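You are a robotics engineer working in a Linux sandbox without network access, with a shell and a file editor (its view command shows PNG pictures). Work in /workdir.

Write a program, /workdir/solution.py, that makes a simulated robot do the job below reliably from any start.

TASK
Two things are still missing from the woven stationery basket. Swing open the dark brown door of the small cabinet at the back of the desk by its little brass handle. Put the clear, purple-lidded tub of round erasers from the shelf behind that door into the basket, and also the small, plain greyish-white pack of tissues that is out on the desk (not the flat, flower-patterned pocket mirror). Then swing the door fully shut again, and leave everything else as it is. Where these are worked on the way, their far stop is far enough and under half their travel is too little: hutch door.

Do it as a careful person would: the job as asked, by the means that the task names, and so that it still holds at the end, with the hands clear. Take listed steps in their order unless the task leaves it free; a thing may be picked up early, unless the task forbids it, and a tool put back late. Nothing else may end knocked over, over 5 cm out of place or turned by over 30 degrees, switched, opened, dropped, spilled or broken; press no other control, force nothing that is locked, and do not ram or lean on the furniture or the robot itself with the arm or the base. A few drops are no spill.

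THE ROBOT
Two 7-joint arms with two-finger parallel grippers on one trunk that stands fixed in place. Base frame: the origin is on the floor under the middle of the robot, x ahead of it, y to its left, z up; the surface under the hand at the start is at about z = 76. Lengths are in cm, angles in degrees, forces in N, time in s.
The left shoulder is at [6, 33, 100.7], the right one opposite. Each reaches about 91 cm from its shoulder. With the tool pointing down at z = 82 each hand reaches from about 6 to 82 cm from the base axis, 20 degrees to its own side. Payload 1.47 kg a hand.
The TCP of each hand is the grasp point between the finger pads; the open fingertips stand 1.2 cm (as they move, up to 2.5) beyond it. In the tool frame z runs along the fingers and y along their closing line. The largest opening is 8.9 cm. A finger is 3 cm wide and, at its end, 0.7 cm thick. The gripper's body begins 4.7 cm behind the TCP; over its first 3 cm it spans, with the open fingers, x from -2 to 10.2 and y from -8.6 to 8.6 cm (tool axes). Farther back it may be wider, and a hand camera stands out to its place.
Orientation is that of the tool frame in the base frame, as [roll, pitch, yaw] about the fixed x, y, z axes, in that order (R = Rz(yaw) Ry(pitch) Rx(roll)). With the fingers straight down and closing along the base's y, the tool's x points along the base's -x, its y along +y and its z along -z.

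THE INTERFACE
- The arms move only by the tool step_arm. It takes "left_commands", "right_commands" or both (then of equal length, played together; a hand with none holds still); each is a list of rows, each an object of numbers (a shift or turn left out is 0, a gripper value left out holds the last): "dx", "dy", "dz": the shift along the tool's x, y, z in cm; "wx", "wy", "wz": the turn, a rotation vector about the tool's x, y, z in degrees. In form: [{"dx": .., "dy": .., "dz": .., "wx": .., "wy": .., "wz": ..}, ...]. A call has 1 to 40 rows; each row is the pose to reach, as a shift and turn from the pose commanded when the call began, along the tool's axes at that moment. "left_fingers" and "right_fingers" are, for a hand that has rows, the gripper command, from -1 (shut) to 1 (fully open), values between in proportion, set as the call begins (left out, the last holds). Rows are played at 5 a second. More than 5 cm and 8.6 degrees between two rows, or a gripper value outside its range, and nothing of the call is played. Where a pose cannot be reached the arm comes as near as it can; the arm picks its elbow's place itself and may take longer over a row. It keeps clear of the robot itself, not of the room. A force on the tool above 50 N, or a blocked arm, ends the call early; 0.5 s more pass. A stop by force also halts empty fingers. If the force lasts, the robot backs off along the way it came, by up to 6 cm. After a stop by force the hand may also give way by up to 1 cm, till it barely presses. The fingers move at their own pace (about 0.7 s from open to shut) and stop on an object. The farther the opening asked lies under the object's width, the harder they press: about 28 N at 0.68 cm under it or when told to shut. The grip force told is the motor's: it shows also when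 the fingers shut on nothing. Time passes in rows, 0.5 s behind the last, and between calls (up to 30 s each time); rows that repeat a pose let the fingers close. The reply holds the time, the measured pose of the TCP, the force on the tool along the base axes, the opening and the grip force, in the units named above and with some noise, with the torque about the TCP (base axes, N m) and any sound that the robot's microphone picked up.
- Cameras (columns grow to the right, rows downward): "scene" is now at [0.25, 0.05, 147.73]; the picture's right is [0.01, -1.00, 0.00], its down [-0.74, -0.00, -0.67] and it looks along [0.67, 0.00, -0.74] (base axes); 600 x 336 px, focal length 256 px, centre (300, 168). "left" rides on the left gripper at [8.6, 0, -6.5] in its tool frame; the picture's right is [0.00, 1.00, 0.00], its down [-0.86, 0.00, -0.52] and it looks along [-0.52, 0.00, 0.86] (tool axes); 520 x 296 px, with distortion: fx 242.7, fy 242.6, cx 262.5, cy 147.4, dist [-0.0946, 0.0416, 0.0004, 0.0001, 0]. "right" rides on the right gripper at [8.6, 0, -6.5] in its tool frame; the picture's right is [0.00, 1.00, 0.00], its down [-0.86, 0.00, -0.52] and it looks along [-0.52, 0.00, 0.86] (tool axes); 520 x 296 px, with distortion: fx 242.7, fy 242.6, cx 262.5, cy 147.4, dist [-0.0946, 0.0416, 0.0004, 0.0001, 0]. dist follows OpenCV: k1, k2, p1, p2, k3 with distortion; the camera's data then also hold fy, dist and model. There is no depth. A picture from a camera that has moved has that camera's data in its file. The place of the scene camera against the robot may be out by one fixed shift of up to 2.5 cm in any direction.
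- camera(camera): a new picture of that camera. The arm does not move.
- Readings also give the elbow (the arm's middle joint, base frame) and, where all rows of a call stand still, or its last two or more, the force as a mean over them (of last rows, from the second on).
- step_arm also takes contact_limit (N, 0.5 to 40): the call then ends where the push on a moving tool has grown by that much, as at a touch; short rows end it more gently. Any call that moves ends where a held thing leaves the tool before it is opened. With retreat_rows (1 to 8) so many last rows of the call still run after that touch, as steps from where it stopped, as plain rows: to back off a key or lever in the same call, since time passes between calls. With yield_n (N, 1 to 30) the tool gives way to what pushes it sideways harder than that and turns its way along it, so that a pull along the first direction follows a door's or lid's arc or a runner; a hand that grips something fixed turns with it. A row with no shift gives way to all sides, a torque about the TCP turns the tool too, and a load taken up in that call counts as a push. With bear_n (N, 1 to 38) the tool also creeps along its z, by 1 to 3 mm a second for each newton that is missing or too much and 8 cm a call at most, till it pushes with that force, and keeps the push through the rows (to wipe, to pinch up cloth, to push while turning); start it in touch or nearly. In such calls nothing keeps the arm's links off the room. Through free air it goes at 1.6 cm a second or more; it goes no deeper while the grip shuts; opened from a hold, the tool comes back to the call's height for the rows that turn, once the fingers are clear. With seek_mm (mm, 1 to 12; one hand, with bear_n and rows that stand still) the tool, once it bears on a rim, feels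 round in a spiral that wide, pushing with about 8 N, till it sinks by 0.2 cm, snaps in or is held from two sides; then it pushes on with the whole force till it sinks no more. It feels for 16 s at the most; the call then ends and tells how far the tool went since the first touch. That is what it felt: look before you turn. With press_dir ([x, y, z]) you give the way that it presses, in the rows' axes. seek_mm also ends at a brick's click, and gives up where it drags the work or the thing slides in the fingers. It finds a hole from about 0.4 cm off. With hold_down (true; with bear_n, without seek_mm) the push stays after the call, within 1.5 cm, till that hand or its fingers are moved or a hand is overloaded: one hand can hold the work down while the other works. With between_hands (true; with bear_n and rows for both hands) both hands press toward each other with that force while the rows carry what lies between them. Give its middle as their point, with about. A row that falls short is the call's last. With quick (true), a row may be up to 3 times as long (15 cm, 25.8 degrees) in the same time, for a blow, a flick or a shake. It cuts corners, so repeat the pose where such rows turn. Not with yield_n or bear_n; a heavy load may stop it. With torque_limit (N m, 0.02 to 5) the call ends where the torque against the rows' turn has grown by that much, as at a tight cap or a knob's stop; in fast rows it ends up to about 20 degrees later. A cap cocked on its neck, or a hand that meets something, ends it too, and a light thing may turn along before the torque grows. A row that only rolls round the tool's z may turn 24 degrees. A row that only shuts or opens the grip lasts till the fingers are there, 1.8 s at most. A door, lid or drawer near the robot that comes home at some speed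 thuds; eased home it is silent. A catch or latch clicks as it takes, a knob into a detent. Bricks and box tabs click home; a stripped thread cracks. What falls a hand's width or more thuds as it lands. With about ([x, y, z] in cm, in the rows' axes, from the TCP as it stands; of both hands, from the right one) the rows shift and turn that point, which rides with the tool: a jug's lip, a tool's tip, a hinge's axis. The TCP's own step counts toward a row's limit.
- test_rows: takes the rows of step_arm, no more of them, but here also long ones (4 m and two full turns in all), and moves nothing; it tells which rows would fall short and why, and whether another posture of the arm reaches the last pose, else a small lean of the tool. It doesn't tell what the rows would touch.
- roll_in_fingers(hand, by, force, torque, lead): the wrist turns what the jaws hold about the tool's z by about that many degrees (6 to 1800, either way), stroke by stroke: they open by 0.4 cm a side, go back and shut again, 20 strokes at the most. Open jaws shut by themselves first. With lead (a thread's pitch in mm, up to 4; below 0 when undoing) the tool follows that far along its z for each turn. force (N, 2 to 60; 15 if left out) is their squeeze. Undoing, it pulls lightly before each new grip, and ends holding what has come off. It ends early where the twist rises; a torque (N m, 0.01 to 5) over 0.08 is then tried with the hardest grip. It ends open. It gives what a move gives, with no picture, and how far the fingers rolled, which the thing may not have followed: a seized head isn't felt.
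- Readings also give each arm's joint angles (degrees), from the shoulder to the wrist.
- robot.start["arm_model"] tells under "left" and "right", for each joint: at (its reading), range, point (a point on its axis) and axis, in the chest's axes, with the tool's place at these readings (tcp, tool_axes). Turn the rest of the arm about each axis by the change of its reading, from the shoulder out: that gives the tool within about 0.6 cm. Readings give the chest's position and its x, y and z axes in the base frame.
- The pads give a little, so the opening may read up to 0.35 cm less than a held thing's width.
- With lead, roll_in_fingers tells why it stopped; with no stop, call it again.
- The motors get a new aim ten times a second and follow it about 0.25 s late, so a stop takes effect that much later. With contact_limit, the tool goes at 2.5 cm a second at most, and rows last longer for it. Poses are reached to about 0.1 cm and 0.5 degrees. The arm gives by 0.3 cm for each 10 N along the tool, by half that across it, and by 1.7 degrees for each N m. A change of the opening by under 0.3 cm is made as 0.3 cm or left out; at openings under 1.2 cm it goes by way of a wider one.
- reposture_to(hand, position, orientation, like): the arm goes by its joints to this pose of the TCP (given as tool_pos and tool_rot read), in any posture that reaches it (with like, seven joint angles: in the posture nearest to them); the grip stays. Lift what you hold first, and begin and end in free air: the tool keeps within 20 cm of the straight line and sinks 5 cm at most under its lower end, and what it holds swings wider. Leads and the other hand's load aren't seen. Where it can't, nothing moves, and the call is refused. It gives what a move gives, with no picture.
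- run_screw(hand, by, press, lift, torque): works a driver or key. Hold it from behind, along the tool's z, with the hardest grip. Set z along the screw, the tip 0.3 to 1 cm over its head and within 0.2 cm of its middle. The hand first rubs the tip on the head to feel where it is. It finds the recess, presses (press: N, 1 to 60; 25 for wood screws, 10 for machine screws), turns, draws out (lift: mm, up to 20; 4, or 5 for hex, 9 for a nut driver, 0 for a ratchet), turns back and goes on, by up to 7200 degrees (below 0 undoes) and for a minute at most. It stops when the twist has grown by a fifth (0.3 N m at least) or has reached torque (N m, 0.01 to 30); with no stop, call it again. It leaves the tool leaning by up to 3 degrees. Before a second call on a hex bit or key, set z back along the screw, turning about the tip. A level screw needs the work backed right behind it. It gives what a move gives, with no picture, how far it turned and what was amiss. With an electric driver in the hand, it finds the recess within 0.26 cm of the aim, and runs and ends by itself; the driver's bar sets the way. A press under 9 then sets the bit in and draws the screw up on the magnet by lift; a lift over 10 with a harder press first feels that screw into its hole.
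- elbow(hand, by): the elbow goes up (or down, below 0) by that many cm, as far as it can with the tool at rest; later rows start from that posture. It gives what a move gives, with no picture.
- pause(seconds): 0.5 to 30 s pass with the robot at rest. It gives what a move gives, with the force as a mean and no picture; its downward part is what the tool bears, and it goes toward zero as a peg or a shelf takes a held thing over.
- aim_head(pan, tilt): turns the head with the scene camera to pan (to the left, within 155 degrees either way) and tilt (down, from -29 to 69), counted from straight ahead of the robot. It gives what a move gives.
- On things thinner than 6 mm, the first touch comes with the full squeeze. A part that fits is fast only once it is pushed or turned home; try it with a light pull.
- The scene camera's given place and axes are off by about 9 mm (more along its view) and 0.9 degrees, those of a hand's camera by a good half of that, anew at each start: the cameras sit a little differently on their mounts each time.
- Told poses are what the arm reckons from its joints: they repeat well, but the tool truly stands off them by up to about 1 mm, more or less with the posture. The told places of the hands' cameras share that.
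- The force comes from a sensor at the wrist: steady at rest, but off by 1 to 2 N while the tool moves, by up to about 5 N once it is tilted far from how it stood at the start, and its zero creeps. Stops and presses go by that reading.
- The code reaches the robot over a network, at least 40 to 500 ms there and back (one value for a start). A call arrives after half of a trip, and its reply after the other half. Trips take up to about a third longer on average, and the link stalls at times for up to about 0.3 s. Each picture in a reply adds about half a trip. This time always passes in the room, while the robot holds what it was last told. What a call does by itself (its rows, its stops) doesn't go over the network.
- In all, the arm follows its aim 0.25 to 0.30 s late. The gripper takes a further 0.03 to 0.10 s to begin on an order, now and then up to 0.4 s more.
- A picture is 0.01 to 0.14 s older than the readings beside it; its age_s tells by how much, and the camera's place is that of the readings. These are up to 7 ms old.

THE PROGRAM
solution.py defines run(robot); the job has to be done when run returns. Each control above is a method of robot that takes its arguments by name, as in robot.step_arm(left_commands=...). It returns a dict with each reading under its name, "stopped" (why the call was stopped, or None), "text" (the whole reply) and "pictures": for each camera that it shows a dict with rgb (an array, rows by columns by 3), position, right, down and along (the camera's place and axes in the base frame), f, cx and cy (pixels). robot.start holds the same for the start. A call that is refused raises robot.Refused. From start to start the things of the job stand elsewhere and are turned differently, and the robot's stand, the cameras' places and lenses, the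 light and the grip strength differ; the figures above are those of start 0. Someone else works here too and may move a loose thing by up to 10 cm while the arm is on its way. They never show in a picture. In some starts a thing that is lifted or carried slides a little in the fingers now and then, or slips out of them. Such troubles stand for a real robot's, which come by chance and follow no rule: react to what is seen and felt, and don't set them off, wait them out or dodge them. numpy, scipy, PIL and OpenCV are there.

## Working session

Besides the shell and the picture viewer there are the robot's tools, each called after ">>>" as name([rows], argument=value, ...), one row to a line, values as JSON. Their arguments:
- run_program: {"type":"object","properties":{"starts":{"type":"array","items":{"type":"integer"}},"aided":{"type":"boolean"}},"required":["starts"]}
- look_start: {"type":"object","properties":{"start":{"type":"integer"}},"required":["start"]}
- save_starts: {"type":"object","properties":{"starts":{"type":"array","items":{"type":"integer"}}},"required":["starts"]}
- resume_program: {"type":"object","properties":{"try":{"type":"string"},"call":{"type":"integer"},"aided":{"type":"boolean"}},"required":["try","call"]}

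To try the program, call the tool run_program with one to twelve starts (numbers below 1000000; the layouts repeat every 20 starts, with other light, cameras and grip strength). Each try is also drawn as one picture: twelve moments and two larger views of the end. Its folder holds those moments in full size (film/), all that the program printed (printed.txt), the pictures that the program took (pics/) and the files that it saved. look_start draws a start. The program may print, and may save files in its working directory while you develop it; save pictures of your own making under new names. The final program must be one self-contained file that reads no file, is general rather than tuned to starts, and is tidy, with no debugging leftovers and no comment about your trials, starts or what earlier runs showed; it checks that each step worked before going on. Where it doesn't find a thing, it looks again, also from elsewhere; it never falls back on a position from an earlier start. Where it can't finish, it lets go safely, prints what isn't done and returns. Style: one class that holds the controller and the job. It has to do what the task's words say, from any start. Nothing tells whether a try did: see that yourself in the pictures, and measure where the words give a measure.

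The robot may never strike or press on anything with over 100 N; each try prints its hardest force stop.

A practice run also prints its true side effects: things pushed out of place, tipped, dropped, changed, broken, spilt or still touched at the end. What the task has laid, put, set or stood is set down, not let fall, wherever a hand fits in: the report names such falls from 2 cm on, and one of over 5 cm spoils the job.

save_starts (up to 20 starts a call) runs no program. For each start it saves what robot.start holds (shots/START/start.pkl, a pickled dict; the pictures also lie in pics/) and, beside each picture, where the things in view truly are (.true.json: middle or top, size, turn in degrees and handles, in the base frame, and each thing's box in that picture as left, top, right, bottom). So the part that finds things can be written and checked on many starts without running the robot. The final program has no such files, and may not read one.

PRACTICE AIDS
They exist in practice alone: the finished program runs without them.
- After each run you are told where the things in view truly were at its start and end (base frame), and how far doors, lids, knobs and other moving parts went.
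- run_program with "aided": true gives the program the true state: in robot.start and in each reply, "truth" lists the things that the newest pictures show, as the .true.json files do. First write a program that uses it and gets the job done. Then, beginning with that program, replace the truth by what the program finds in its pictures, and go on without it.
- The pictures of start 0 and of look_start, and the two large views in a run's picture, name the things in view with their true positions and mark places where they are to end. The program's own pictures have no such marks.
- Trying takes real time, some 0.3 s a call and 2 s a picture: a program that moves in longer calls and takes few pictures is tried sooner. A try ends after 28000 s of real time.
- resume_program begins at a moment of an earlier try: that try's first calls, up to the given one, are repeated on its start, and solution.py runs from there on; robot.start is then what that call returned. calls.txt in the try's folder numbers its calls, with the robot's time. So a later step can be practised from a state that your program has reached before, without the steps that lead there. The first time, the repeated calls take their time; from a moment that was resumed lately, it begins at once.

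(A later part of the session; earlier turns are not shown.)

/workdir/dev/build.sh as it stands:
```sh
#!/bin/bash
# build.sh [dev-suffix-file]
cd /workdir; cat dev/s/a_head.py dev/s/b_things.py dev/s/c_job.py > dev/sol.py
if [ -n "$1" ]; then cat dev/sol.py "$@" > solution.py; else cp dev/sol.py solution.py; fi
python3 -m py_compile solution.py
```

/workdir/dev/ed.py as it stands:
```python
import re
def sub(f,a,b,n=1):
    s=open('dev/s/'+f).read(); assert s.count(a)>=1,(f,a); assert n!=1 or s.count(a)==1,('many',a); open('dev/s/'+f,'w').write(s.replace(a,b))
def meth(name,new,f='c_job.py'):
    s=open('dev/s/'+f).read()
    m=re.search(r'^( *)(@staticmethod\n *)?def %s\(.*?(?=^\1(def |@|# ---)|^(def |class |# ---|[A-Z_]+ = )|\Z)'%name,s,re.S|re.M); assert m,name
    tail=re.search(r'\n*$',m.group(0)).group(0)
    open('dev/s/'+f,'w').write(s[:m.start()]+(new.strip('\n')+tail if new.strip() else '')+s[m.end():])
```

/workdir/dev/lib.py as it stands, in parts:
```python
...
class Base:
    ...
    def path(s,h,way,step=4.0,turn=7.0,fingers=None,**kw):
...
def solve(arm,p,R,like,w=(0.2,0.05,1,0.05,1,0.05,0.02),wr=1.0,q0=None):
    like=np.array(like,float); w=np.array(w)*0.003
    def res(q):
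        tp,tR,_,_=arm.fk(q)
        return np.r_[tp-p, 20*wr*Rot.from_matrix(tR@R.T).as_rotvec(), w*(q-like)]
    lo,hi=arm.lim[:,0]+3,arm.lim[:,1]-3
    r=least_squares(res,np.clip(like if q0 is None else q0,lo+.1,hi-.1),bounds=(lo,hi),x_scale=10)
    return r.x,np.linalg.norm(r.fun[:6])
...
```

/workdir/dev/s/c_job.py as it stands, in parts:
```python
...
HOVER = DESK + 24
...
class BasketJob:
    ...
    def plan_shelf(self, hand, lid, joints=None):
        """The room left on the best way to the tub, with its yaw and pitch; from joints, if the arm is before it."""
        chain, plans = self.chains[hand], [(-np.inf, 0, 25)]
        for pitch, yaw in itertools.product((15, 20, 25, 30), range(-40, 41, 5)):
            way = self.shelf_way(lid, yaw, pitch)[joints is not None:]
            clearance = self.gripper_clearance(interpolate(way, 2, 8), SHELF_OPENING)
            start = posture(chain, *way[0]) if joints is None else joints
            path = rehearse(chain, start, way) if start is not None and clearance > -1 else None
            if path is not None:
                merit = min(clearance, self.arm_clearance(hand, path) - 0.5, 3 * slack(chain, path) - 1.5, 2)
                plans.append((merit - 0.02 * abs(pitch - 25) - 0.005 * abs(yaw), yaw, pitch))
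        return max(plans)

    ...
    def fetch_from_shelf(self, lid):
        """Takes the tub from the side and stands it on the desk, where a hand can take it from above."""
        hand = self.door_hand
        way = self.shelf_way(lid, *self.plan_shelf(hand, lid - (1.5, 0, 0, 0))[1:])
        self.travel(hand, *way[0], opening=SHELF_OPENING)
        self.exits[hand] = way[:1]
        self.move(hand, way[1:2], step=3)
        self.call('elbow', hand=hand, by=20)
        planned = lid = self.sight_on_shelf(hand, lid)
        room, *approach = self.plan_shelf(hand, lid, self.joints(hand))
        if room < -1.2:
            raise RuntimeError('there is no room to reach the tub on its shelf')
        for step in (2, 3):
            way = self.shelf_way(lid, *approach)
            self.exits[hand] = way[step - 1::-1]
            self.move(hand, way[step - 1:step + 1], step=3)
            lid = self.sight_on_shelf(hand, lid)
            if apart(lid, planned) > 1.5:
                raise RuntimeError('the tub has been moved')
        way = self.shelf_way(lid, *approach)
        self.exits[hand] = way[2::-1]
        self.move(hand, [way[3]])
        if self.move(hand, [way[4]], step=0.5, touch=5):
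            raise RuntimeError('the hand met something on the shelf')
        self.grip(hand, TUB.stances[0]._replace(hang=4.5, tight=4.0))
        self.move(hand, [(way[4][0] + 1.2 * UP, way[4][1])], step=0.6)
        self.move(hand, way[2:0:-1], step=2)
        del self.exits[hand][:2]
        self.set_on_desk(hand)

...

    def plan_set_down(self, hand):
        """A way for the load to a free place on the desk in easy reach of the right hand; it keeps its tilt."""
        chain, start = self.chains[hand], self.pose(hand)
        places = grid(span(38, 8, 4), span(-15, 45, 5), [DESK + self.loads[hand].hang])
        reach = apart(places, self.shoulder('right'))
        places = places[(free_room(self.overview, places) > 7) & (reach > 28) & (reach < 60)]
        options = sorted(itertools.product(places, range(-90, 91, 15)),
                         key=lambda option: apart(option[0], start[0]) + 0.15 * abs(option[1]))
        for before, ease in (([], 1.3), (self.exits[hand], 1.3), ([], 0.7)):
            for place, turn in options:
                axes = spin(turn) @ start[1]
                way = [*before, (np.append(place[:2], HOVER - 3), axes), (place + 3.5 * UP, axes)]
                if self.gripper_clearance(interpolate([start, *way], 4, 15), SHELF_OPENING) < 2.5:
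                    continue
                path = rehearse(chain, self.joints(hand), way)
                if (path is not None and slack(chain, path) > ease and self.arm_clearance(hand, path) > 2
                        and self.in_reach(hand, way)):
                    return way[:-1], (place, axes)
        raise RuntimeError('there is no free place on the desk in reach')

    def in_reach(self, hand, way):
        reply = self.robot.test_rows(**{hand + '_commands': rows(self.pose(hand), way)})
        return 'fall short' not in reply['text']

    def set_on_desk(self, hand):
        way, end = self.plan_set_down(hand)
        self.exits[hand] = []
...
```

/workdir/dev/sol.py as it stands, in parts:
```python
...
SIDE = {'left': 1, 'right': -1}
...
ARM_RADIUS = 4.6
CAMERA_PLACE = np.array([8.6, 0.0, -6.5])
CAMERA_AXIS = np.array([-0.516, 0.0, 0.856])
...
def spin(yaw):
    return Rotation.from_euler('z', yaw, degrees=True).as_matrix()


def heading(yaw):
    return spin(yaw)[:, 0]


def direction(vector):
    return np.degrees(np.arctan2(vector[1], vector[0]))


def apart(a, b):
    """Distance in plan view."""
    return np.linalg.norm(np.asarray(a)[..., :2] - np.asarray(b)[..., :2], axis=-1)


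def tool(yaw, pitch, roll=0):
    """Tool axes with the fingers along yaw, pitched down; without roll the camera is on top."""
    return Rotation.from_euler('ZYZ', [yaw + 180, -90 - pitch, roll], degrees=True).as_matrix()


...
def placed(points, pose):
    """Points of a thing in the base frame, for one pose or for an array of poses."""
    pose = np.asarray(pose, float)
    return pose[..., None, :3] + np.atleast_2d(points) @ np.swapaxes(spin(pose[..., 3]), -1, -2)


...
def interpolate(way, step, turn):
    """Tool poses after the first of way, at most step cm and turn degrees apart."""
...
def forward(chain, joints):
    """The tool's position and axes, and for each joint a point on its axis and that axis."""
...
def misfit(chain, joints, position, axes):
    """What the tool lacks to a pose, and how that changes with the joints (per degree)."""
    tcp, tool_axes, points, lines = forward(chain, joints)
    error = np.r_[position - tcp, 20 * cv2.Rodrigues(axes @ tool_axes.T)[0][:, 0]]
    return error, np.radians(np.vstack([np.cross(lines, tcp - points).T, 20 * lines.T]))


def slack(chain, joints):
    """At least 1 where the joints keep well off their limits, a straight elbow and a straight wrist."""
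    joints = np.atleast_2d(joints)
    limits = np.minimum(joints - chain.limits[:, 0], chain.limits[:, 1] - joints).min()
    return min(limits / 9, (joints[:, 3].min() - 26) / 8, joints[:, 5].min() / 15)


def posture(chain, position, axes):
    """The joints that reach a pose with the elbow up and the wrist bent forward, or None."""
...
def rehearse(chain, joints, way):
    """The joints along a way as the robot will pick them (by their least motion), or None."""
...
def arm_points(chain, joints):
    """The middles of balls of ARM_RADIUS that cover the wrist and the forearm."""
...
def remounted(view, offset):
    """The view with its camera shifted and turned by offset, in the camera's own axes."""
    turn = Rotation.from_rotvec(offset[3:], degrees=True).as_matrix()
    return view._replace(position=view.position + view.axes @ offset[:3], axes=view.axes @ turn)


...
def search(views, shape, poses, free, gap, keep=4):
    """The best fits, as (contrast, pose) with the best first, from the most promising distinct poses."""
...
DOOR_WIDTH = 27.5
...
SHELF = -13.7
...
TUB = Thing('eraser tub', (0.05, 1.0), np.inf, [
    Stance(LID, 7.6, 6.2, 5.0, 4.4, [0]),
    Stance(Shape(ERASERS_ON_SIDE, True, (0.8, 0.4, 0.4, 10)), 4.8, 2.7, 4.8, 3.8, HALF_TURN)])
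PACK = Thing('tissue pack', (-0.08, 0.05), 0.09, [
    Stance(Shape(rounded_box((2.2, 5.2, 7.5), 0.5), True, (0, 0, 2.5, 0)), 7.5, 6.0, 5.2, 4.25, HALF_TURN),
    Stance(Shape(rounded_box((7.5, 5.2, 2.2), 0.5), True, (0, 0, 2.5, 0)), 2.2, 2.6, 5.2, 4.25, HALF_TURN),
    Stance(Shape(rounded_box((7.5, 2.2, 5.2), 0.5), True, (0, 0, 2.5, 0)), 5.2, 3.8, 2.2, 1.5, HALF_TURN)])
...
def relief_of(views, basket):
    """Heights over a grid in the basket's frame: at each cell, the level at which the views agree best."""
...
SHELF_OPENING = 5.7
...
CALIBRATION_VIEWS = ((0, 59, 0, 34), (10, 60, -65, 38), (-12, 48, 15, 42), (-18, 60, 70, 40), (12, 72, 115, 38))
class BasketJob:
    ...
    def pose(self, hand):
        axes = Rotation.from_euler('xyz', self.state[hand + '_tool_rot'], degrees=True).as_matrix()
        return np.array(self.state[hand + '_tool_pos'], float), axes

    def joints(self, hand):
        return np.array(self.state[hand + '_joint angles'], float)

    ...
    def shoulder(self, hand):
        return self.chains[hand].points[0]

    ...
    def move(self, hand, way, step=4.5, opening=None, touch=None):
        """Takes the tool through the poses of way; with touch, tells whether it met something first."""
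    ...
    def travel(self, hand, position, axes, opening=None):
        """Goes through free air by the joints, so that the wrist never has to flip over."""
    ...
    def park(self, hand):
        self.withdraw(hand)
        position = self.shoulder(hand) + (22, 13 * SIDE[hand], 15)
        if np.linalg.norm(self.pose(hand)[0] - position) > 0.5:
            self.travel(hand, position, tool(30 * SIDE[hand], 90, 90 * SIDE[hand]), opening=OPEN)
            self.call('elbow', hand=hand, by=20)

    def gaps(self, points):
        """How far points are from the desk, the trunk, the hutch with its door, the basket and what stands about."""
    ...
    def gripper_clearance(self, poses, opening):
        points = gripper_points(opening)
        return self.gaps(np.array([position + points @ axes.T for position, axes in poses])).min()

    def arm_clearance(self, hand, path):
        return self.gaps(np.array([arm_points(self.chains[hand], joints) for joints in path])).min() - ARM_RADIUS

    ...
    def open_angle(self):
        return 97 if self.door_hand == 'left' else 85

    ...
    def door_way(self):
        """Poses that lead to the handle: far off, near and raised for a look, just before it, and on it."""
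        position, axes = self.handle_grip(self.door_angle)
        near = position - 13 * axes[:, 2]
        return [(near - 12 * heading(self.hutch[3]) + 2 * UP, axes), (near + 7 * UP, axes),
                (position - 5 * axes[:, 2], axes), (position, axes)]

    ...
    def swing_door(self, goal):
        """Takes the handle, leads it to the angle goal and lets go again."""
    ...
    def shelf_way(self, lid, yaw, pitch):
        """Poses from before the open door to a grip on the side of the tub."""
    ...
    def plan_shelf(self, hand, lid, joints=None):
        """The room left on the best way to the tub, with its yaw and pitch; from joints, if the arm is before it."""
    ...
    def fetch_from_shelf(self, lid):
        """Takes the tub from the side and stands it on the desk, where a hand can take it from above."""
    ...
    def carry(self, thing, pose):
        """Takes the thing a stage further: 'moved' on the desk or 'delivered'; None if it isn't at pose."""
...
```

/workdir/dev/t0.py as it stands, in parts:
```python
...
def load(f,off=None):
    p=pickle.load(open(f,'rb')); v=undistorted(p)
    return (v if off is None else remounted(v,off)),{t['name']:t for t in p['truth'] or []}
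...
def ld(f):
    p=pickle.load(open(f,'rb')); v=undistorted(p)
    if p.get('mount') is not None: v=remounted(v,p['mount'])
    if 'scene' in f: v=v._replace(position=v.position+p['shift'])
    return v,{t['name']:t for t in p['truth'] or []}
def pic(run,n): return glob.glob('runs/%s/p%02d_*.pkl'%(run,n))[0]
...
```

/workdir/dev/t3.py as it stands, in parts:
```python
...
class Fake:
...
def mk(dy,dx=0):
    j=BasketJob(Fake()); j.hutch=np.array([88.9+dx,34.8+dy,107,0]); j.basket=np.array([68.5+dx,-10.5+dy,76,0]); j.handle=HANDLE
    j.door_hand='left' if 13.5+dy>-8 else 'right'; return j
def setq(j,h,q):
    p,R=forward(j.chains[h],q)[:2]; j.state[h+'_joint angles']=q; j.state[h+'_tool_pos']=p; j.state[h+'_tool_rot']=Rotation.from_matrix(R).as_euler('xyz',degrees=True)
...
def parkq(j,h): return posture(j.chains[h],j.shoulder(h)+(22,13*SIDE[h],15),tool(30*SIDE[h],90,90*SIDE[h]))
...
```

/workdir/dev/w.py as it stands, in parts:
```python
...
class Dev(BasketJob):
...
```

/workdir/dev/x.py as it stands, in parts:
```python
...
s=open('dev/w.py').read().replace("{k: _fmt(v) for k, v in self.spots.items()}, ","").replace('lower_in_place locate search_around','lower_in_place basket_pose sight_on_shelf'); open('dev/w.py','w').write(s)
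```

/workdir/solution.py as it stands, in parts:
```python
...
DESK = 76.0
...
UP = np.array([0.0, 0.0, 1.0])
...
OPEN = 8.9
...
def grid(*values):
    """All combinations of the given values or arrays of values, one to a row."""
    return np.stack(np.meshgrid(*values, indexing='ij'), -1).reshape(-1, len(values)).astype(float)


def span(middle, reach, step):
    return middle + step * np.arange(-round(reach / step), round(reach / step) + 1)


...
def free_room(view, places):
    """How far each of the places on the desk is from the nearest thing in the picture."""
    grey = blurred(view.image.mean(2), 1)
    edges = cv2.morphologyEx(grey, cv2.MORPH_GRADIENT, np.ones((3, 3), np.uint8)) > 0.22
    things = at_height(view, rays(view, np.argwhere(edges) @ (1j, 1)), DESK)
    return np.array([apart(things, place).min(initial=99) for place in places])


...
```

```bash
cd /workdir && ls dev/*.py | tr '\n' ' '; grep -l "plan_shelf" dev/t*.py | tr '\n' ' '; cat > dev/t30.py <<'EOF'
exec(open('dev/t3.py').read().split("if __name__")[0])
from multiprocessing import Pool
import io,contextlib
# kinematic dry run with perfect perception
R0='runs/025_start23'
vs=[ld(f)[0] for f in sorted(glob.glob(R0+'/p*_right.pkl'))[:5]]
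import re
B0=np.array(eval(re.search(r'BASKET (\[.*?\])',open(R0+'/printed.txt').read()).group(1)))
mount=[pickle.load(open(f,'rb'))['mount'] for f in sorted(glob.glob(R0+'/p*_right.pkl'))][-1]
REL=relief_of([remounted(v,mount) for v in vs],B0)
OV=ld(sorted(glob.glob(R0+'/p*_scene.pkl'))[1])[0]
class Dry(BasketJob):
    def call(s,control,**a):
        if control=='elbow':
            h=a['hand']; q=posture(s.chains[h],*s.pose(h))
            if q is not None and abs(q-s.joints(h)).max()<100: setq(s,h,q)
        return {'stopped':None}
    def play(s,h,start,poses,opening=None,touch=None):
        ch=s.chains[h]; path=rehearse(ch,s.joints(h),poses)
        if path is None: raise RuntimeError('unreachable in '+s.stage)
        o=s.op=opening if opening is not None else getattr(s,'op',8.9)
        m=s.log.setdefault(s.stage,[9,9,9]); m[0]=min(m[0],slack(ch,path))
        if s.stage not in('arc',): m[1]=min(m[1],s.arm_clearance(h,path))
        if s.stage in ('cal','far'): m[2]=min(m[2],s.gripper_clearance([forward(ch,q)[:2] for q in path],o))
        setq(s,h,path[-1]); s.state[h+'_grip_width']=0.5; s.state['text']='click'
        return 'as much as was asked' if touch==4 else None
    def holds(s,h): return True
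    def grip(s,h,st): s.loads[h]=st
    def look(s,h): return None
    def follow_basket(s,v): return True
    def sight_on_shelf(s,h,near): return near
    def sight_on_desk(s,h,th,near): return th.stances[0],near
    def release(s,h): s.put=s.pose(h); s.loads[h]=None
def one(a):
    dx,dy,ty=a; j=Dry(Fake()); m=mk(dy,dx); j.hutch,j.basket,j.handle,j.door_hand=m.hutch,m.basket,m.handle,m.door_hand
    j.relief=REL; j.overview=OV._replace(position=OV.position+(dx,dy,0)); j.log={}; j.mounts={'left':0,'right':0}; h=j.door_hand; err=''; room=0
    for k in SIDE: setq(j,k,parkq(j,k))
    pack=np.array([37+dx,10+dy,83.5,30])
    try:
        j.stage='cal'; n=[]
        for k in {'right',h}:
            side=SIDE[k]; target=placed((-5,10 if k=='left' else -5,2),j.basket)[0]; c=0
            for yaw,pitch,roll,distance in CALIBRATION_VIEWS:
                axes=tool(direction(target-j.shoulder(k))+side*yaw,pitch,side*roll); p=target-axes@(CAMERA_PLACE+distance*CAMERA_AXIS)
                if posture(j.chains[k],p,axes) is not None: j.travel(k,p,axes); c+=1
            j.park(k); n.append(c)
        err+=' views%s'%n if min(n)<4 else ''
        j.stage='far'; far=j.door_way()[0]; axes=spin(-35)@far[1]
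        j.travel(h,placed((0,-DOOR_WIDTH/2,5),j.hutch)[0]-axes@(CAMERA_PLACE+42*CAMERA_AXIS),axes); j.travel(h,*far); j.exits[h]=[far]
        j.stage='arc'; j.move(h,j.door_way()[1:2]); j.swing_door(j.open_angle()); j.stage='far'; j.park(h)
        j.standing=[pack]; lid=np.append(placed((6,ty,SHELF+7.6),j.hutch),0); room=j.plan_shelf(h,lid)[0]
        j.stage='shelf'; j.fetch_from_shelf(lid); tub=np.r_[(j.put[0]+1.2*j.put[1][:,2])[:2],83.6,0]; j.standing=[pack,tub]; j.stage='park'; j.park(h); j.standing=[pack]
        for th,p in ((TUB,tub),(PACK,pack)):
            j.stage='desk'; r=j.carry(th,p); j.standing=[]
            for k in SIDE: j.park(k)
            if r!='delivered': err+=' %s:%s'%(th.name,r)
        j.stage='far'; far,near=j.door_way()[:2]; j.travel(h,*far); j.exits[h]=[far]; j.stage='arc'; j.move(h,[near]); j.swing_door(0); j.stage='far'; j.park(h)
    except RuntimeError as e: err+=' !! %s: %s'%(j.stage,e)
    return '%3d %3d %3d %s room %4.1f '%(dx,dy,ty,h[0],room)+' '.join('%s %.1f/%.0f%s'%(k,v[0],v[1],'/%.0f'%v[2] if v[2]<9 else '') for k,v in j.log.items() if v[0]<.8 or v[1]<1 or v[2]<2)+err
if __name__=='__main__':
    J=eval(sys.argv[1])
    with Pool(2) as p: print(*p.map(one,J,1),sep='\n')
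EOF
time python3 dev/t30.py "[(0,dy,ty) for dy in (15,10,5,0,-10,-15,-20,-25,-30,-35) for ty in (-5,-13,-23)]"
```

```text
dev/blind.py dev/cal.py dev/dog.py dev/drop.py dev/e1.py dev/e2.py dev/e3.py dev/e4.py dev/e5.py dev/e6.py dev/e7.py dev/e8.py dev/ed.py dev/ikexp.py dev/ikm.py dev/lib.py dev/o.py dev/ov.py dev/plan1.py dev/plan2.py dev/sheet.py dev/sol.py dev/stats.py dev/t0.py dev/t1.py dev/t10.py dev/t11.py dev/t12.py dev/t13.py dev/t14.py dev/t15.py dev/t16.py dev/t17.py dev/t2.py dev/t20.py dev/t21.py dev/t22.py dev/t23.py dev/t24.py dev/t25.py dev/t3.py dev/t4.py dev/t5.py dev/t6.py dev/t7.py dev/t8.py dev/t9.py dev/v1.py dev/v2.py dev/w.py dev/x.py   0  15  -5 l room  0.7  !! desk: the right hand does not reach into the basket
  0  15 -13 l room  0.9 shelf 0.5/3 !! desk: the right hand does not reach into the basket
  0  15 -23 l room  0.2 shelf 0.0/0 !! desk: the right hand does not reach into the basket
  0  10  -5 l room  0.7 
  0  10 -13 l room  1.2 
  0  10 -23 l room  0.2 shelf -0.1/0
  0   5  -5 l room  0.7 
  0   5 -13 l room  1.2 
  0   5 -23 l room  0.2 shelf -0.2/0
  0   0  -5 l room -0.1 
  0   0 -13 l room  1.7 
  0   0 -23 l room -3.4 shelf 1.0/0 !! shelf: there is no room to reach the tub on its shelf
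  0 -10  -5 l room -0.9 arc 0.5/9 shelf 0.8/1
  0 -10 -13 l room -2.8  !! shelf: there is no room to reach the tub on its shelf
  0 -10 -23 l room -inf  !! shelf: there is no room to reach the tub on its shelf
  0 -15  -5 l room -4.1  !! shelf: there is no room to reach the tub on its shelf
  0 -15 -13 l room -inf  !! shelf: there is no room to reach the tub on its shelf
  0 -15 -23 l room -inf  !! shelf: there is no room to reach the tub on its shelf
  0 -20  -5 l room -inf arc 0.6/9 !! shelf: there is no room to reach the tub on its shelf
  0 -20 -13 l room -inf arc 0.6/9 !! shelf: there is no room to reach the tub on its shelf
  0 -20 -23 l room -inf arc 0.6/9 !! shelf: there is no room to reach the tub on its shelf
  0 -25  -5 r room -inf far 0.1/2/5 arc -0.4/9 !! shelf: there is no room to reach the tub on its shelf
  0 -25 -13 r room -inf far 0.1/2/5 arc -0.4/9 !! shelf: there is no room to reach the tub on its shelf
  0 -25 -23 r room -inf far 0.1/2/5 arc -0.4/9 !! shelf: there is no room to reach the tub on its shelf
  0 -30  -5 r room -inf  !! shelf: there is no room to reach the tub on its shelf
  0 -30 -13 r room -inf  !! shelf: there is no room to reach the tub on its shelf
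  0 -30 -23 r room -0.6 shelf 0.7/3
  0 -35  -5 r room -inf shelf 0.5/4 !! shelf: there is no room to reach the tub on its shelf
  0 -35 -13 r room -0.5 shelf 0.4/5 !! shelf: unreachable in shelf
  0 -35 -23 r room  0.1 shelf -0.3/2
real	1m7.832s
user	2m11.524s
sys	0m0.386s
```

```bash
cd /workdir && cat > dev/t31.py <<'EOF'
exec(open('dev/t3.py').read().split("if __name__")[0])
import re
from multiprocessing import Pool
seen={}
for f in sorted(glob.glob('runs/0[12][0-9]_start*/printed.txt')):
    L=open(f).read(); m=re.search(r'#pic.*door\[[\d.]+, [-\d.]+, [\d.]+\]/[89]\d.*tub\[(9[\d.]+), ([-\d.]+), (9[\d.]+)\].*basket\[[\d.]+, ([-\d.]+)',L)
    if m:
        dy=round((float(m.group(4))+10.5)/5)*5; seen[int(f.split('start')[1].split('/')[0])%20]=(dy,round(float(m.group(2))-34.8-dy,1),round(float(m.group(1))-88.9,1))
print(sorted((v,k) for k,v in seen.items()))
TY=np.arange(-4,-25,-2)
def one(dy):
    j=mk(dy); j.door_angle=j.open_angle()+1; out=''
    for h in SIDE:
        out+='%3d %s '%(dy,h[0])+' '.join('%5.1f'%j.plan_shelf(h,np.append(placed((6,ty,SHELF+7.6),j.hutch),0))[0] for ty in TY)+'\n' if h==j.door_hand else ''
    return out
print('      '+' '.join('%5d'%t for t in TY))
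with Pool(2) as p: print(*p.map(one,(10,5,0,-5,-10,-15,-20,-25,-30,-35),1),sep='')
EOF
time python3 dev/t31.py
```

```text
[((-30, -21.5, 5.1), 9), ((-30, -21.0, 5.1), 16), ((-10, -10.7, 5.1), 12), ((-10, -9.9, 5.1), 2), ((-10, -7.2, 5.1), 1), ((-5, -12.5, 5.1), 19), ((0, -14.7, 5.1), 3), ((0, -13.5, 5.1), 4), ((0, -12.8, 5.1), 0), ((0, -12.7, 5.1), 10), ((0, -12.3, 5.1), 11), ((0, -9.3, 5.1), 7), ((0, -8.9, 5.1), 13), ((0, -8.5, 5.1), 6), ((0, -5.9, 5.1), 17), ((0, -5.4, 5.1), 8), ((5, -23.0, 5.1), 18), ((5, -21.5, 5.1), 14), ((5, -13.6, 5.1), 15), ((5, -12.0, 5.1), 5)]
         -4    -6    -8   -10   -12   -14   -16   -18   -20   -22   -24
 10 l  -0.3   1.3   1.9   1.9   1.4   0.8   0.8   1.7   1.5   1.2  -0.7
  5 l  -0.3   0.9   1.9   1.9   1.8   1.2   0.6   0.9   0.9   1.2  -0.7
  0 l  -0.8   0.9   1.8   1.9   1.8   1.5   0.9   0.1   0.4  -1.0  -inf
 -5 l  -0.8   0.2   1.4   1.8   1.8   1.5   0.3  -2.0  -inf  -inf  -inf
-10 l  -0.9  -0.6   0.2  -0.1  -1.6  -inf  -inf  -inf  -inf  -inf  -inf
-15 l  -2.7  -3.1  -4.0  -inf  -inf  -inf  -inf  -inf  -inf  -inf  -inf
-20 l  -5.5  -inf  -inf  -inf  -inf  -inf  -inf  -inf  -inf  -inf  -inf
-25 r  -inf  -inf  -inf  -inf  -inf  -inf  -inf  -inf  -inf  -4.8  -inf
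-30 r  -inf  -inf  -inf  -inf  -inf  -inf  -3.3  -0.4   0.4  -0.2  -0.9
-35 r  -inf  -inf  -inf  -inf  -2.0   0.6   1.6   1.8   1.3   0.7  -0.8

real	0m46.382s
user	1m31.012s
sys	0m0.128s
```

```bash
cd /workdir && cat > dev/t32.py <<'EOF'
exec(open('dev/t3.py').read().split("if __name__")[0])
j=mk(0); ch=j.chains['left']; print(ch.limits.tolist())
for e in (0,10,15,20,26,30,34,40,50):
    t,R,P,A=forward(ch,np.array([0,0,0,e,0,0,0.])); print(e,'wrist',np.linalg.norm(P[5]-P[0]).round(2),'tool',np.linalg.norm(t-P[5]).round(1),end='; ')
print()
for dy,ty in ((-10,-10.7),(-10,-13),(-10,-16),(-15,-6),(-15,-10),(-5,-19),(0,-23),(-30,-16),(-25,-22)):
    j=mk(dy); j.door_angle=j.open_angle()+1; h=j.door_hand; ch=j.chains[h]; lid=np.append(placed((5.1,ty,SHELF+7.6),j.hutch),0)
    print(dy,ty,'dist %.1f'%apart(lid,j.shoulder(h)),end=' ')
    for pitch in (5,10,15,20):
        best=[(-np.inf,)]
        for yaw in range(-40,41,5):
            way=j.shelf_way(lid,yaw,pitch); c=j.gripper_clearance(interpolate(way,2,8),SHELF_OPENING); st=posture(ch,*way[0])
            path=rehearse(ch,st,way) if st is not None and c>-1 else None
            if path is not None:
                a=j.arm_clearance(h,path); best.append((min(c,a-.5,3*slack(ch,path)-1.5),yaw,c,a,path[:,3].min(),path[:,5].min()))
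        b=max(best); print('| p%d'%pitch,('%.1f y%d c%.1f a%.1f e%.0f w%.0f'%b) if len(b)>1 else '-',end=' ')
    print()
EOF
python3 dev/t32.py
```

```text
[[-175.0, 175.0], [-116.0, 118.0], [-175.0, 175.0], [-3.0, 181.0], [-175.0, 175.0], [-95.0, 178.0], [-175.0, 175.0]]
0 wrist 63.61 tool 25.8; 10 wrist 64.48 tool 25.8; 15 wrist 64.74 tool 25.8; 20 wrist 64.87 tool 25.8; 26 wrist 64.86 tool 25.8; 30 wrist 64.76 tool 25.8; 34 wrist 64.59 tool 25.8; 40 wrist 64.17 tool 25.8; 50 wrist 63.09 tool 25.8; 
-10 -10.7 dist 90.0 | p5 2.8 y10 c2.8 a5.4 e40 w28 | p10 2.6 y10 c2.6 a4.7 e39 w25 | p15 2.5 y10 c2.5 a3.2 e38 w24 | p20 1.4 y10 c2.3 a1.9 e36 w22 
-10 -13 dist 90.5 | p5 2.5 y5 c2.6 a5.4 e37 w23 | p10 2.0 y5 c2.6 a4.6 e35 w20 | p15 1.8 y5 c2.5 a2.9 e35 w19 | p20 1.1 y5 c2.3 a1.6 e33 w18 
-10 -16 dist 91.3 | p5 -1.5 y5 c0.8 a7.6 e26 w24 | p10 -1.8 y0 c1.6 a4.2 e25 w16 | p15 -1.7 y0 c1.7 a2.6 e26 w15 | p20 -1.2 y-5 c2.3 a-0.4 e27 w8 
-15 -6 dist 90.1 | p5 -0.7 y15 c-0.7 a2.7 e36 w33 | p10 -0.7 y15 c-0.7 a1.5 e35 w31 | p15 -0.7 y15 c-0.7 a0.2 e32 w30 | p20 -1.5 y15 c-0.7 a-1.0 e27 w29 
-15 -10 dist 91.0 | p5 0.3 y5 c1.8 a2.1 e31 w24 | p10 -0.2 y5 c1.7 a0.7 e29 w22 | p15 -1.3 y5 c1.7 a-0.8 e28 w21 | p20 -2.4 y5 c1.6 a-1.9 e24 w20 
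-5 -19 dist 90.8 | p5 -0.0 y-25 c0.9 a1.0 e30 w13 | p10 -0.1 y0 c-0.1 a8.3 e32 w14 | p15 -0.1 y0 c-0.1 a6.5 e32 w14 | p20 0.0 y0 c0.0 a5.2 e33 w13 
0 -23 dist 90.5 | p5 0.6 y-30 c0.7 a1.1 e37 w22 | p10 0.6 y-30 c0.6 a1.1 e36 w19 | p15 0.6 y-30 c0.6 a1.1 e35 w17 | p20 0.5 y-30 c0.5 a1.1 e34 w16 
-30 -16 dist 90.7 | p5 2.0 y-5 c2.4 a5.0 e35 w23 | p10 1.5 y-5 c2.4 a5.1 e34 w21 | p15 1.2 y-5 c2.4 a5.1 e33 w20 | p20 1.1 y0 c1.8 a8.0 e34 w13 
-25 -22 dist 90.4 | p5 -0.2 y-15 c-0.2 a5.0 e30 w34 | p10 -0.6 y-10 c-0.6 a8.1 e35 w26 | p15 -0.6 y-10 c-0.6 a8.1 e33 w25 | p20 -0.5 y-10 c-0.5 a8.1 e30 w24 
```

```bash
cd /workdir && sed -i 's/placed((6,ty,SHELF+7.6)/placed((5.1,ty,SHELF+7.6)/' dev/t30.py && time python3 dev/t30.py "[(0,15,-23),(0,10,-23),(0,10,-5),(0,5,-18),(0,5,-5),(0,0,-18),(0,0,-21),(0,0,-23),(0,-5,-5),(0,-5,-16),(0,-5,-19),(0,-10,-5),(0,-10,-13),(0,-10,-15),(0,-15,-5),(0,-15,-8),(0,-15,-10),(0,-20,-5),(0,-25,-23),(0,-25,-21),(0,-30,-23),(0,-30,-18),(0,-30,-15),(0,-35,-11),(0,-35,-16),(0,-35,-22),(0,-40,-8),(0,-40,-18),(-5,0,-13),(-5,0,-22),(-5,-10,-13),(-5,-15,-20),(-5,-20,-10),(-5,-25,-13),(-5,-30,-20),(-10,0,-13),(-10,-20,-13)]"
```

```text
  0  15 -23 l room  0.2 shelf 0.0/0 !! desk: the right hand does not reach into the basket
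  0  10 -23 l room  0.2 shelf -0.1/0
  0  10  -5 l room  1.0 
  0   5 -18 l room  0.8 shelf 0.6/-4 desk 1.8/1
  0   5  -5 l room  0.8 
  0   0 -18 l room  0.2 shelf 0.5/2
  0   0 -21 l room  0.6 shelf -0.0/2
  0   0 -23 l room  0.0 shelf 0.6/0
  0  -5  -5 l room  0.0 
  0  -5 -16 l room  1.1 
  0  -5 -19 l room  0.1 shelf 0.4/4 !! shelf: unreachable in shelf
  0 -10  -5 l room -0.8 arc 0.5/9
  0 -10 -13 l room  1.5 arc 0.5/9
  0 -10 -15 l room -0.3 arc 0.5/9 shelf 0.4/1
  0 -15  -5 l room -1.7  !! shelf: there is no room to reach the tub on its shelf
  0 -15  -8 l room -1.4  !! shelf: there is no room to reach the tub on its shelf
  0 -15 -10 l room -2.0  !! shelf: there is no room to reach the tub on its shelf
  0 -20  -5 l room -4.0 arc 0.6/9 !! shelf: there is no room to reach the tub on its shelf
  0 -25 -23 r room -1.0 far 0.1/2/5 arc -0.4/9 shelf 0.4/4 !! shelf: unreachable in shelf
  0 -25 -21 r room -0.6 far 0.1/2/5 arc -0.4/9 shelf 0.3/6 !! shelf: unreachable in shelf
  0 -30 -23 r room -0.2 shelf -0.2/2
  0 -30 -18 r room  1.7 shelf 0.4/-4
  0 -30 -15 r room  0.2 shelf 0.0/1
  0 -35 -11 r room  0.1 shelf 0.1/6
  0 -35 -16 r room  1.6 shelf 0.7/-4
  0 -35 -22 r room  0.6 shelf -0.3/1
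  0 -40  -8 r room  1.6 shelf 0.6/7
  0 -40 -18 r room  1.7 shelf 0.4/-4
 -5   0 -13 l room  1.7 
 -5   0 -22 l room -0.6 shelf 0.5/-4 desk 1.1/-2
 -5 -10 -13 l room  1.9 shelf 0.5/3 desk 0.6/3
 -5 -15 -20 l room  0.1 arc 0.8/9 shelf 0.7/1 desk -0.2/-4
 -5 -20 -10 l room  1.7 arc 0.3/9 shelf 1.2/-0 desk 1.0/-3
 -5 -25 -13 r room  2.0 far 0.7/-2/3 arc 0.6/9 shelf 0.1/2 desk 1.8/-2
 -5 -30 -20 r room  1.2 far 1.7/-2/5 shelf 0.4/0 desk 1.3/0
-10   0 -13 l room  1.8 desk 0.8/-4
-10 -20 -13 l room  1.9 far 0.7/0 shelf 1.4/0 desk 1.3/-4
real	1m38.516s
user	3m13.705s
sys	0m0.375s
```

```bash
cd /workdir && cat > dev/t33.py <<'EOF'
exec(open('dev/t30.py').read().split("if __name__=='__main__':\n    J")[0])
import traceback
_p=Dry.play
def play(s,h,start,poses,opening=None,touch=None):
    ch=s.chains[h]; path=rehearse(ch,s.joints(h),poses); who=[f.name for f in traceback.extract_stack()[-5:-1]]
    if path is None: print('UNREACH',who,start[0],poses[-1][0])
    else:
        P=np.array([arm_points(ch,q) for q in path]); g=s.gaps(P)-ARM_RADIUS; i,k=np.unravel_index(g.argmin(),g.shape)
        if g.min()<0.5 or slack(ch,path)<0.3: print(s.stage,who,'from',start[0],'to',poses[-1][0],'ball',k,P[i,k],'%.1f'%g.min(),'step',i,len(path),'q',path[i].round(),'slack %.1f'%slack(ch,path))
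    return _p(s,h,start,poses,opening,touch)
Dry.play=play
for a in eval(sys.argv[1]): print(one(a))
EOF
python3 dev/t33.py "[(0,5,-18),(0,-30,-18),(0,-5,-19),(0,5,-23)]" | cut -c1-260
```

```text
shelf ['fetch_from_shelf', 'set_on_desk', 'set_down', 'move'] from [ 38.  -10.   84.7] to [ 38.  -10.   77.7] ball 4 [40.1 13.8 84.1] -4.0 step 38 39 q [  14.   37.   20.  128.  109.   58. -168.] slack 0.8
shelf ['fetch_from_shelf', 'set_on_desk', 'set_down', 'move'] from [ 38.  -10.   77.7] to [ 38.  -10.   84.2] ball 4 [40.1 13.8 85.2] -2.9 step 0 6 q [  14.   35.   20.  129.  108.   58. -167.] slack 0.9
  0   5 -18 l room  0.8 shelf 0.6/-4 desk 1.8/1
shelf ['fetch_from_shelf', 'set_on_desk', 'set_down', 'move'] from [ 38.  -45.   84.7] to [ 38.  -45.   77.7] ball 4 [ 35.9 -21.2  84.1] -4.0 step 38 39 q [ 27.  28.  -8. 145. -73.  73. 171.] slack 0.4
shelf ['fetch_from_shelf', 'set_on_desk', 'set_down', 'move'] from [ 38.  -45.   77.7] to [ 38.  -45.   84.2] ball 4 [ 35.9 -21.2  85.2] -2.9 step 0 6 q [ 27.  25.  -9. 146. -72.  74. 170.] slack 0.6
  0 -30 -18 r room  1.7 shelf 0.4/-4
UNREACH ['<module>', 'one', 'fetch_from_shelf', 'move'] [92.8 10.8 99. ] [ 74.8  10.8 105.8]
  0  -5 -19 l room  0.1 shelf 0.4/4 !! shelf: unreachable in shelf
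shelf ['fetch_from_shelf', 'set_on_desk', 'set_down', 'move'] from [38.  -5.  84.7] to [38.  -5.  77.7] ball 4 [30.3 16.  88.1] 0.0 step 38 39 q [  20.   23.   19.  143.  145.   48. -177.] slack -0.2
shelf ['fetch_from_shelf', 'set_on_desk', 'set_down', 'move'] from [38.  -5.  77.7] to [38.  -5.  84.2] ball 4 [30.3 16.  89.2] 1.1 step 0 6 q [  20.   21.   20.  144.  145.   47. -176.] slack -0.1
  0   5 -23 l room  0.2 shelf -0.2/0
```

```bash
cd /workdir && cp -r dev/s dev/s_027 && cp solution.py dev/solution_027.py && python3 - <<'EOF'
exec(open('dev/ed.py').read())
meth('plan_set_down','''
    def plan_set_down(self, hand):
        """A way for the load to a free place on the desk in easy reach of the right hand.

        The tool keeps its pitch, unless that is so flat that the gripper's body would meet the desk.
        """
        chain, start = self.chains[hand], self.pose(hand)
        yaw, pitch = direction(start[1][:, 1]) + 90, max(np.degrees(np.arcsin(-start[1][2, 2])), 16)
        places = grid(span(38, 8, 4), span(-15, 45, 5), [DESK + self.loads[hand].hang])
        reach = apart(places, self.shoulder('right'))
        places = places[(free_room(self.overview, places) > 7) & (reach > 28) & (reach < 60)]
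        options = sorted(itertools.product(places, range(-90, 91, 15)),
                         key=lambda option: apart(option[0], start[0]) + 0.15 * abs(option[1]))
        for before, ease in (([], 1.2), (self.exits[hand], 1.2), ([], 0.5)):
            for place, turn in options:
                axes = tool(yaw + turn, pitch)
                way, end = [*before, (np.append(place[:2], HOVER - 3), axes)], (place, axes)
                aloft = interpolate([start, *way, (place + 3.5 * UP, axes)], 4, 15)
                if self.gripper_clearance(aloft, SHELF_OPENING) < 2.5 or self.gripper_clearance([end], OPEN) < 0.3:
                    continue
                path = rehearse(chain, self.joints(hand), [*way, end])
                if (path is not None and slack(chain, path) > ease and self.arm_clearance(hand, path) > 2
                        and self.in_reach(hand, [*way, end])):
                    return way, end
        raise RuntimeError('there is no free place on the desk in reach')
''')
sub('c_job.py','itertools.product((15, 20, 25, 30), range(-40, 41, 5))','itertools.product(range(10, 31, 5), range(-40, 41, 5))')
sub('c_job.py','merit - 0.02 * abs(pitch - 25) - 0.005 * abs(yaw)','merit - 0.003 * (pitch - 25) ** 2 - 0.005 * abs(yaw)')
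sub('c_job.py','if room < -1.2:','if room < -1.6:')
s=open('dev/t30.py').read()
s=s.replace("ch=s.chains[h]; path=rehearse(ch,s.joints(h),poses)\n","ch=s.chains[h]\n        if touch==4: poses=poses[:-15]\n        path=rehearse(ch,s.joints(h),poses)\n")
s=s.replace("dx,dy,ty=a;","dx,dy,ty=a[:3];").replace("pack=np.array([37+dx,10+dy,83.5,30])","pack=np.array([37+dx,10+dy,83.5,30]) if len(a)<4 else np.array([a[3]+dx,a[4]+dy,83.5,a[5]])").replace("j.stage='shelf'; j.fetch","t0=time.time(); j.stage='shelf'; j.fetch").replace("j.standing=[pack,tub];","err+=' tub %s p%.0f %.0fs'%(tub[:2].round(),np.degrees(np.arcsin(-j.put[1][2,2])),time.time()-t0); j.standing=[pack,tub];")
open('dev/t30.py','w').write(s)
EOF
dev/build.sh; time python3 dev/t30.py "[(0,10,-23),(0,10,-5),(0,5,-12),(0,5,-18),(0,5,-21.5),(0,5,-23),(0,5,-5),(0,0,-5.4),(0,0,-9),(0,0,-13),(0,0,-15),(0,0,-18),(0,0,-21),(0,0,-23),(0,-5,-5),(0,-5,-12.5),(0,-5,-16),(0,-5,-19),(0,-10,-5),(0,-10,-7),(0,-10,-10.7),(0,-10,-13),(0,-10,-15),(0,-15,-5),(0,-15,-8),(0,-15,-10),(0,-25,-23),(0,-25,-21),(0,-30,-23),(0,-30,-21),(0,-30,-18),(0,-30,-15),(0,-35,-11),(0,-35,-16),(0,-35,-22),(0,-40,-18)]"
```

```text
  0  10 -23 l room  0.2 shelf 1.1/1 tub [38. -1.] p25 2s
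  0  10  -5 l room  1.0 shelf 0.8/3 tub [43. 11.] p20 2s
  0   5 -12 l room  1.9  tub [43.  6.] p25 2s
  0   5 -18 l room  0.8  tub [ 38. -21.] p16 6s
  0   5 -21 l room  1.6  tub [ 42. -26.] p20 7s
  0   5 -23 l room  0.2 shelf 0.9/1 tub [38. -6.] p25 4s
  0   5  -5 l room  0.7  tub [43.  6.] p20 3s
  0   0  -5 l room  1.1  tub [43.  1.] p16 3s
  0   0  -9 l room  1.9  tub [43.  1.] p25 2s
  0   0 -13 l room  1.7  tub [43.  0.] p25 2s
  0   0 -15 l room  1.0  tub [43.  0.] p25 2s
  0   0 -18 l room  0.2 shelf 0.5/2 tub [43. -5.] p25 22s
  0   0 -21 l room  0.6 shelf 0.7/2 tub [ 38. -11.] p30 23s
  0   0 -23 l room  0.0 shelf 0.6/1 tub [ 38. -11.] p25 21s
  0  -5  -5 l room -0.0 shelf 0.7/4 tub [43. -4.] p20 3s
  0  -5 -12 l room  1.9  tub [43. -5.] p25 2s
  0  -5 -16 l room  1.1  tub [ 43. -10.] p25 2s
  0  -5 -19 l room  0.1 shelf 0.5/4 !! shelf: unreachable in shelf
  0 -10  -5 l room -0.8 arc 0.5/9 tub [ 43. -10.] p16 2s
  0 -10  -7 l room  0.5 arc 0.5/9 tub [43. -9.] p20 2s
  0 -10 -10 l room  1.6 arc 0.5/9 tub [ 43. -10.] p16 2s
  0 -10 -13 l room  1.4 arc 0.5/9 tub [ 43. -15.] p16 2s
  0 -10 -15 l room -0.3 shelf 0.4/0 !! shelf: unreachable in shelf
  0 -15  -5 l room -1.5 arc 0.2/9 shelf 1.4/0 desk 0.4/1 tub [ 43. -14.] p16 3s
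  0 -15  -8 l room -0.4 arc 0.2/9 shelf 0.9/0 desk 0.4/1 tub [ 43. -15.] p16 2s
  0 -15 -10 l room -0.9 arc 0.2/9 shelf 0.4/-0 desk 0.4/1 tub [ 43. -20.] p16 2s
  0 -25 -23 r room -1.0 far 0.1/2/5 arc -0.4/9 shelf 0.0/4 !! shelf: unreachable in shelf
  0 -25 -21 r room -0.6 far 0.1/2/5 arc -0.4/9 shelf 0.7/2 desk 1.5/0 tub [43.  5.] p20 2s
  0 -30 -23 r room -0.2  tub [ 38. -56.] p20 5s
  0 -30 -21 r room  0.6 shelf 0.6/3 tub [ 38. -41.] p25 3s
  0 -30 -18 r room  1.6  tub [ 38. -56.] p16 6s
  0 -30 -15 r room  0.2 shelf 0.6/4 tub [ 38. -56.] p20 7s
  0 -35 -11 r room  0.1  tub [ 43. -39.] p20 3s
  0 -35 -16 r room  1.6  tub [ 38. -61.] p20 6s
  0 -35 -22 r room  0.6  tub [ 38. -46.] p25 3s
  0 -40 -18 r room  1.7  tub [ 43. -10.] p20 5s
real	2m9.727s
user	4m10.619s
sys	0m0.468s
```

```bash
cd /workdir && cat > dev/t34.py <<'EOF'
exec(open('dev/t30.py').read().split("if __name__=='__main__':\n    J")[0])
rng=np.random.default_rng(int(sys.argv[1])); J=[]
while len(J)<int(sys.argv[2]):
    dy=int(rng.choice([5,5,0,0,0,-5,-10,-30])); ty=round(rng.uniform(-23.3,-4.7),1); y=34.8+dy+ty
    if np.hypot(88,min(abs(y-33),abs(y+33)))>90.4 or (dy==-30 and y>0): continue
    p=np.array([rng.uniform(29,46),rng.uniform(8,12.5)])
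    if rng.random()<.3: p+=heading(rng.uniform(0,360))[:2]*rng.uniform(4,10)
    if apart(p,(68.5,-10.5))<23.5 or p[0]<23: continue
    J.append((0,dy,ty,round(p[0],1),round(p[1],1),round(rng.uniform(0,180))))
with Pool(2) as p: R=p.map(one,J,1)
n=0
for a,r in zip(J,R):
    if '!!' in r or ':' in r or re.search(r'-\d\.\d/|/-\d',r): print(a[3:],r); n+=1
print(n,'of',len(J))
EOF
timeout 570 python3 dev/t34.py 1 110
```

```text
(np.float64(44.8), np.float64(10.9), 104)   0   0 -22 l room  0.3 shelf 0.7/3 !! shelf: unreachable in shelf
(np.float64(27.1), np.float64(12.6), 42)   0 -10  -5 l room -0.8 arc 0.5/9 desk 0.6/-6 tub [43. -5.] p16 2s
2 of 110
```

```bash
cd /workdir && python3 dev/t33.py "[(0,0,-22.3,44.8,10.9,104),(0,0,-22.8,44.8,10.9,104),(0,-10,-5.3,27.1,12.6,42),(0,-10,-15)]" | cut -c1-260
```

```text
UNREACH ['<module>', 'one', 'fetch_from_shelf', 'move'] [92.9 13.  99. ] [ 76.6  20.6 105.8]
  0   0 -22 l room  0.2 shelf 0.6/4 !! shelf: unreachable in shelf
  0   0 -22 l room -0.2 shelf 0.6/1 tub [ 38. -11.] p25 24s
desk ['pick', 'close_in', 'travel', 'move'] from [ 28.  -46.  115.7] to [ 27.1   2.6 100. ] ball 3 [  4.5 -12.2 129.4] -6.4 step 43 44 q [-18. -34.  64. 122.  31.  76.  -9.] slack 5.1
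  0 -10  -5 l room -0.6 arc 0.5/9 shelf 0.8/3 desk 0.6/-6 tub [43. -5.] p16 3s
shelf ['<module>', 'one', 'fetch_from_shelf', 'move'] from [87.8  9.8 97.8] to [92.8  9.8 97.8] ball 2 [ 61.   21.6 110.3] 0.4 step 10 11 q [ 11.  74.  13.  29. -76.  19.  69.] slack 0.4
shelf ['<module>', 'one', 'fetch_from_shelf', 'move'] from [92.8  9.8 97.8] to [92.8  9.8 99. ] ball 2 [ 60.9  21.8 111. ] 0.3 step 2 3 q [ 11.  73.  14.  29. -75.  19.  67.] slack 0.4
UNREACH ['<module>', 'one', 'fetch_from_shelf', 'move'] [92.8  9.8 99. ] [ 74.8   9.8 105.8]
  0 -10 -15 l room -0.3 shelf 0.4/0 !! shelf: unreachable in shelf
```

```bash
cd /workdir && cat > dev/t35.py <<'EOF'
exec(open('dev/t30.py').read().split("if __name__=='__main__':\n    J")[0])
_p=Dry.play
def play(s,h,start,poses,opening=None,touch=None):
    ch=s.chains[h]
    if rehearse(ch,s.joints(h),poses) is None:
        q=s.joints(h); print('start',q.round())
        for p,R in interpolate([start,*poses],1,4)[:7]:
            for k in range(10):
                e,rate=misfit(ch,q,p,R); 
                if np.linalg.norm(e)<.02: break
                q=q+rate.T@np.linalg.solve(rate@rate.T+1e-4*np.eye(6),e)
            print(p,q.round(),k,np.linalg.norm(e).round(2))
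    return _p(s,h,start,poses,opening,touch)
Dry.play=play
for a in eval(sys.argv[1]): print(one(a))
EOF
python3 dev/t35.py "[(0,0,-22.3,44.8,10.9,104),(0,-10,-15)]"
```

```text
start [ 17.  71. -18.  31.  53.  25. -42.]
[92.1 13.4 99. ] [ 19.  65. -16.  41.  57.  22. -49.] 3 0.0
[91.3 13.8 99. ] [ 19.  61. -14.  48.  59.  20. -54.] 2 0.0
[90.5 14.1 99. ] [ 19.  58. -12.  53.  61.  18. -58.] 2 0.0
[89.6 14.5 99. ] [ 19.  55. -10.  57.  63.  16. -61.] 2 0.0
[88.8 14.9 99. ] [ 18.  52.  -9.  61.  65.  15. -64.] 2 0.0
[88.  15.3 99. ] [ 18.  50.  -7.  65.  67.  14. -68.] 2 0.0
[87.2 15.7 99. ] [ 17.  47.  -5.  68.  69.  13. -71.] 2 0.0
  0   0 -22 l room  0.2 shelf 0.6/4 !! shelf: unreachable in shelf
start [ 11.  73.  14.  29. -75.  19.  67.]
[91.9  9.8 99. ] [ 11.  67.  10.  39. -80.  17.  76.] 3 0.0
[91.   9.8 99. ] [ 12.  63.   7.  45. -84.  16.  83.] 2 0.0
[90.1  9.8 99. ] [ 12.  60.   5.  49. -87.  15.  89.] 2 0.0
[89.2  9.8 99. ] [ 13.  57.   3.  54. -90.  15.  93.] 2 0.0
[88.3  9.8 99. ] [ 14.  54.   1.  57. -94.  14.  98.] 2 0.0
[87.4  9.8 99. ] [ 15.  52.  -0.  61. -97.  14. 102.] 2 0.0
[86.5  9.8 99. ] [ 16.  49.  -1.  64. -99.  14. 106.] 2 0.0
  0 -10 -15 l room -0.3 shelf 0.4/0 !! shelf: unreachable in shelf
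```

```bash
cd /workdir && cat > dev/flat.py <<'EOF'

Dev.shelf_way = lambda self, lid, yaw, pitch: BasketJob.shelf_way(self, lid, yaw, 10)
EOF
dev/build.sh dev/w.py dev/flat.py
```

```text
(no output)
```

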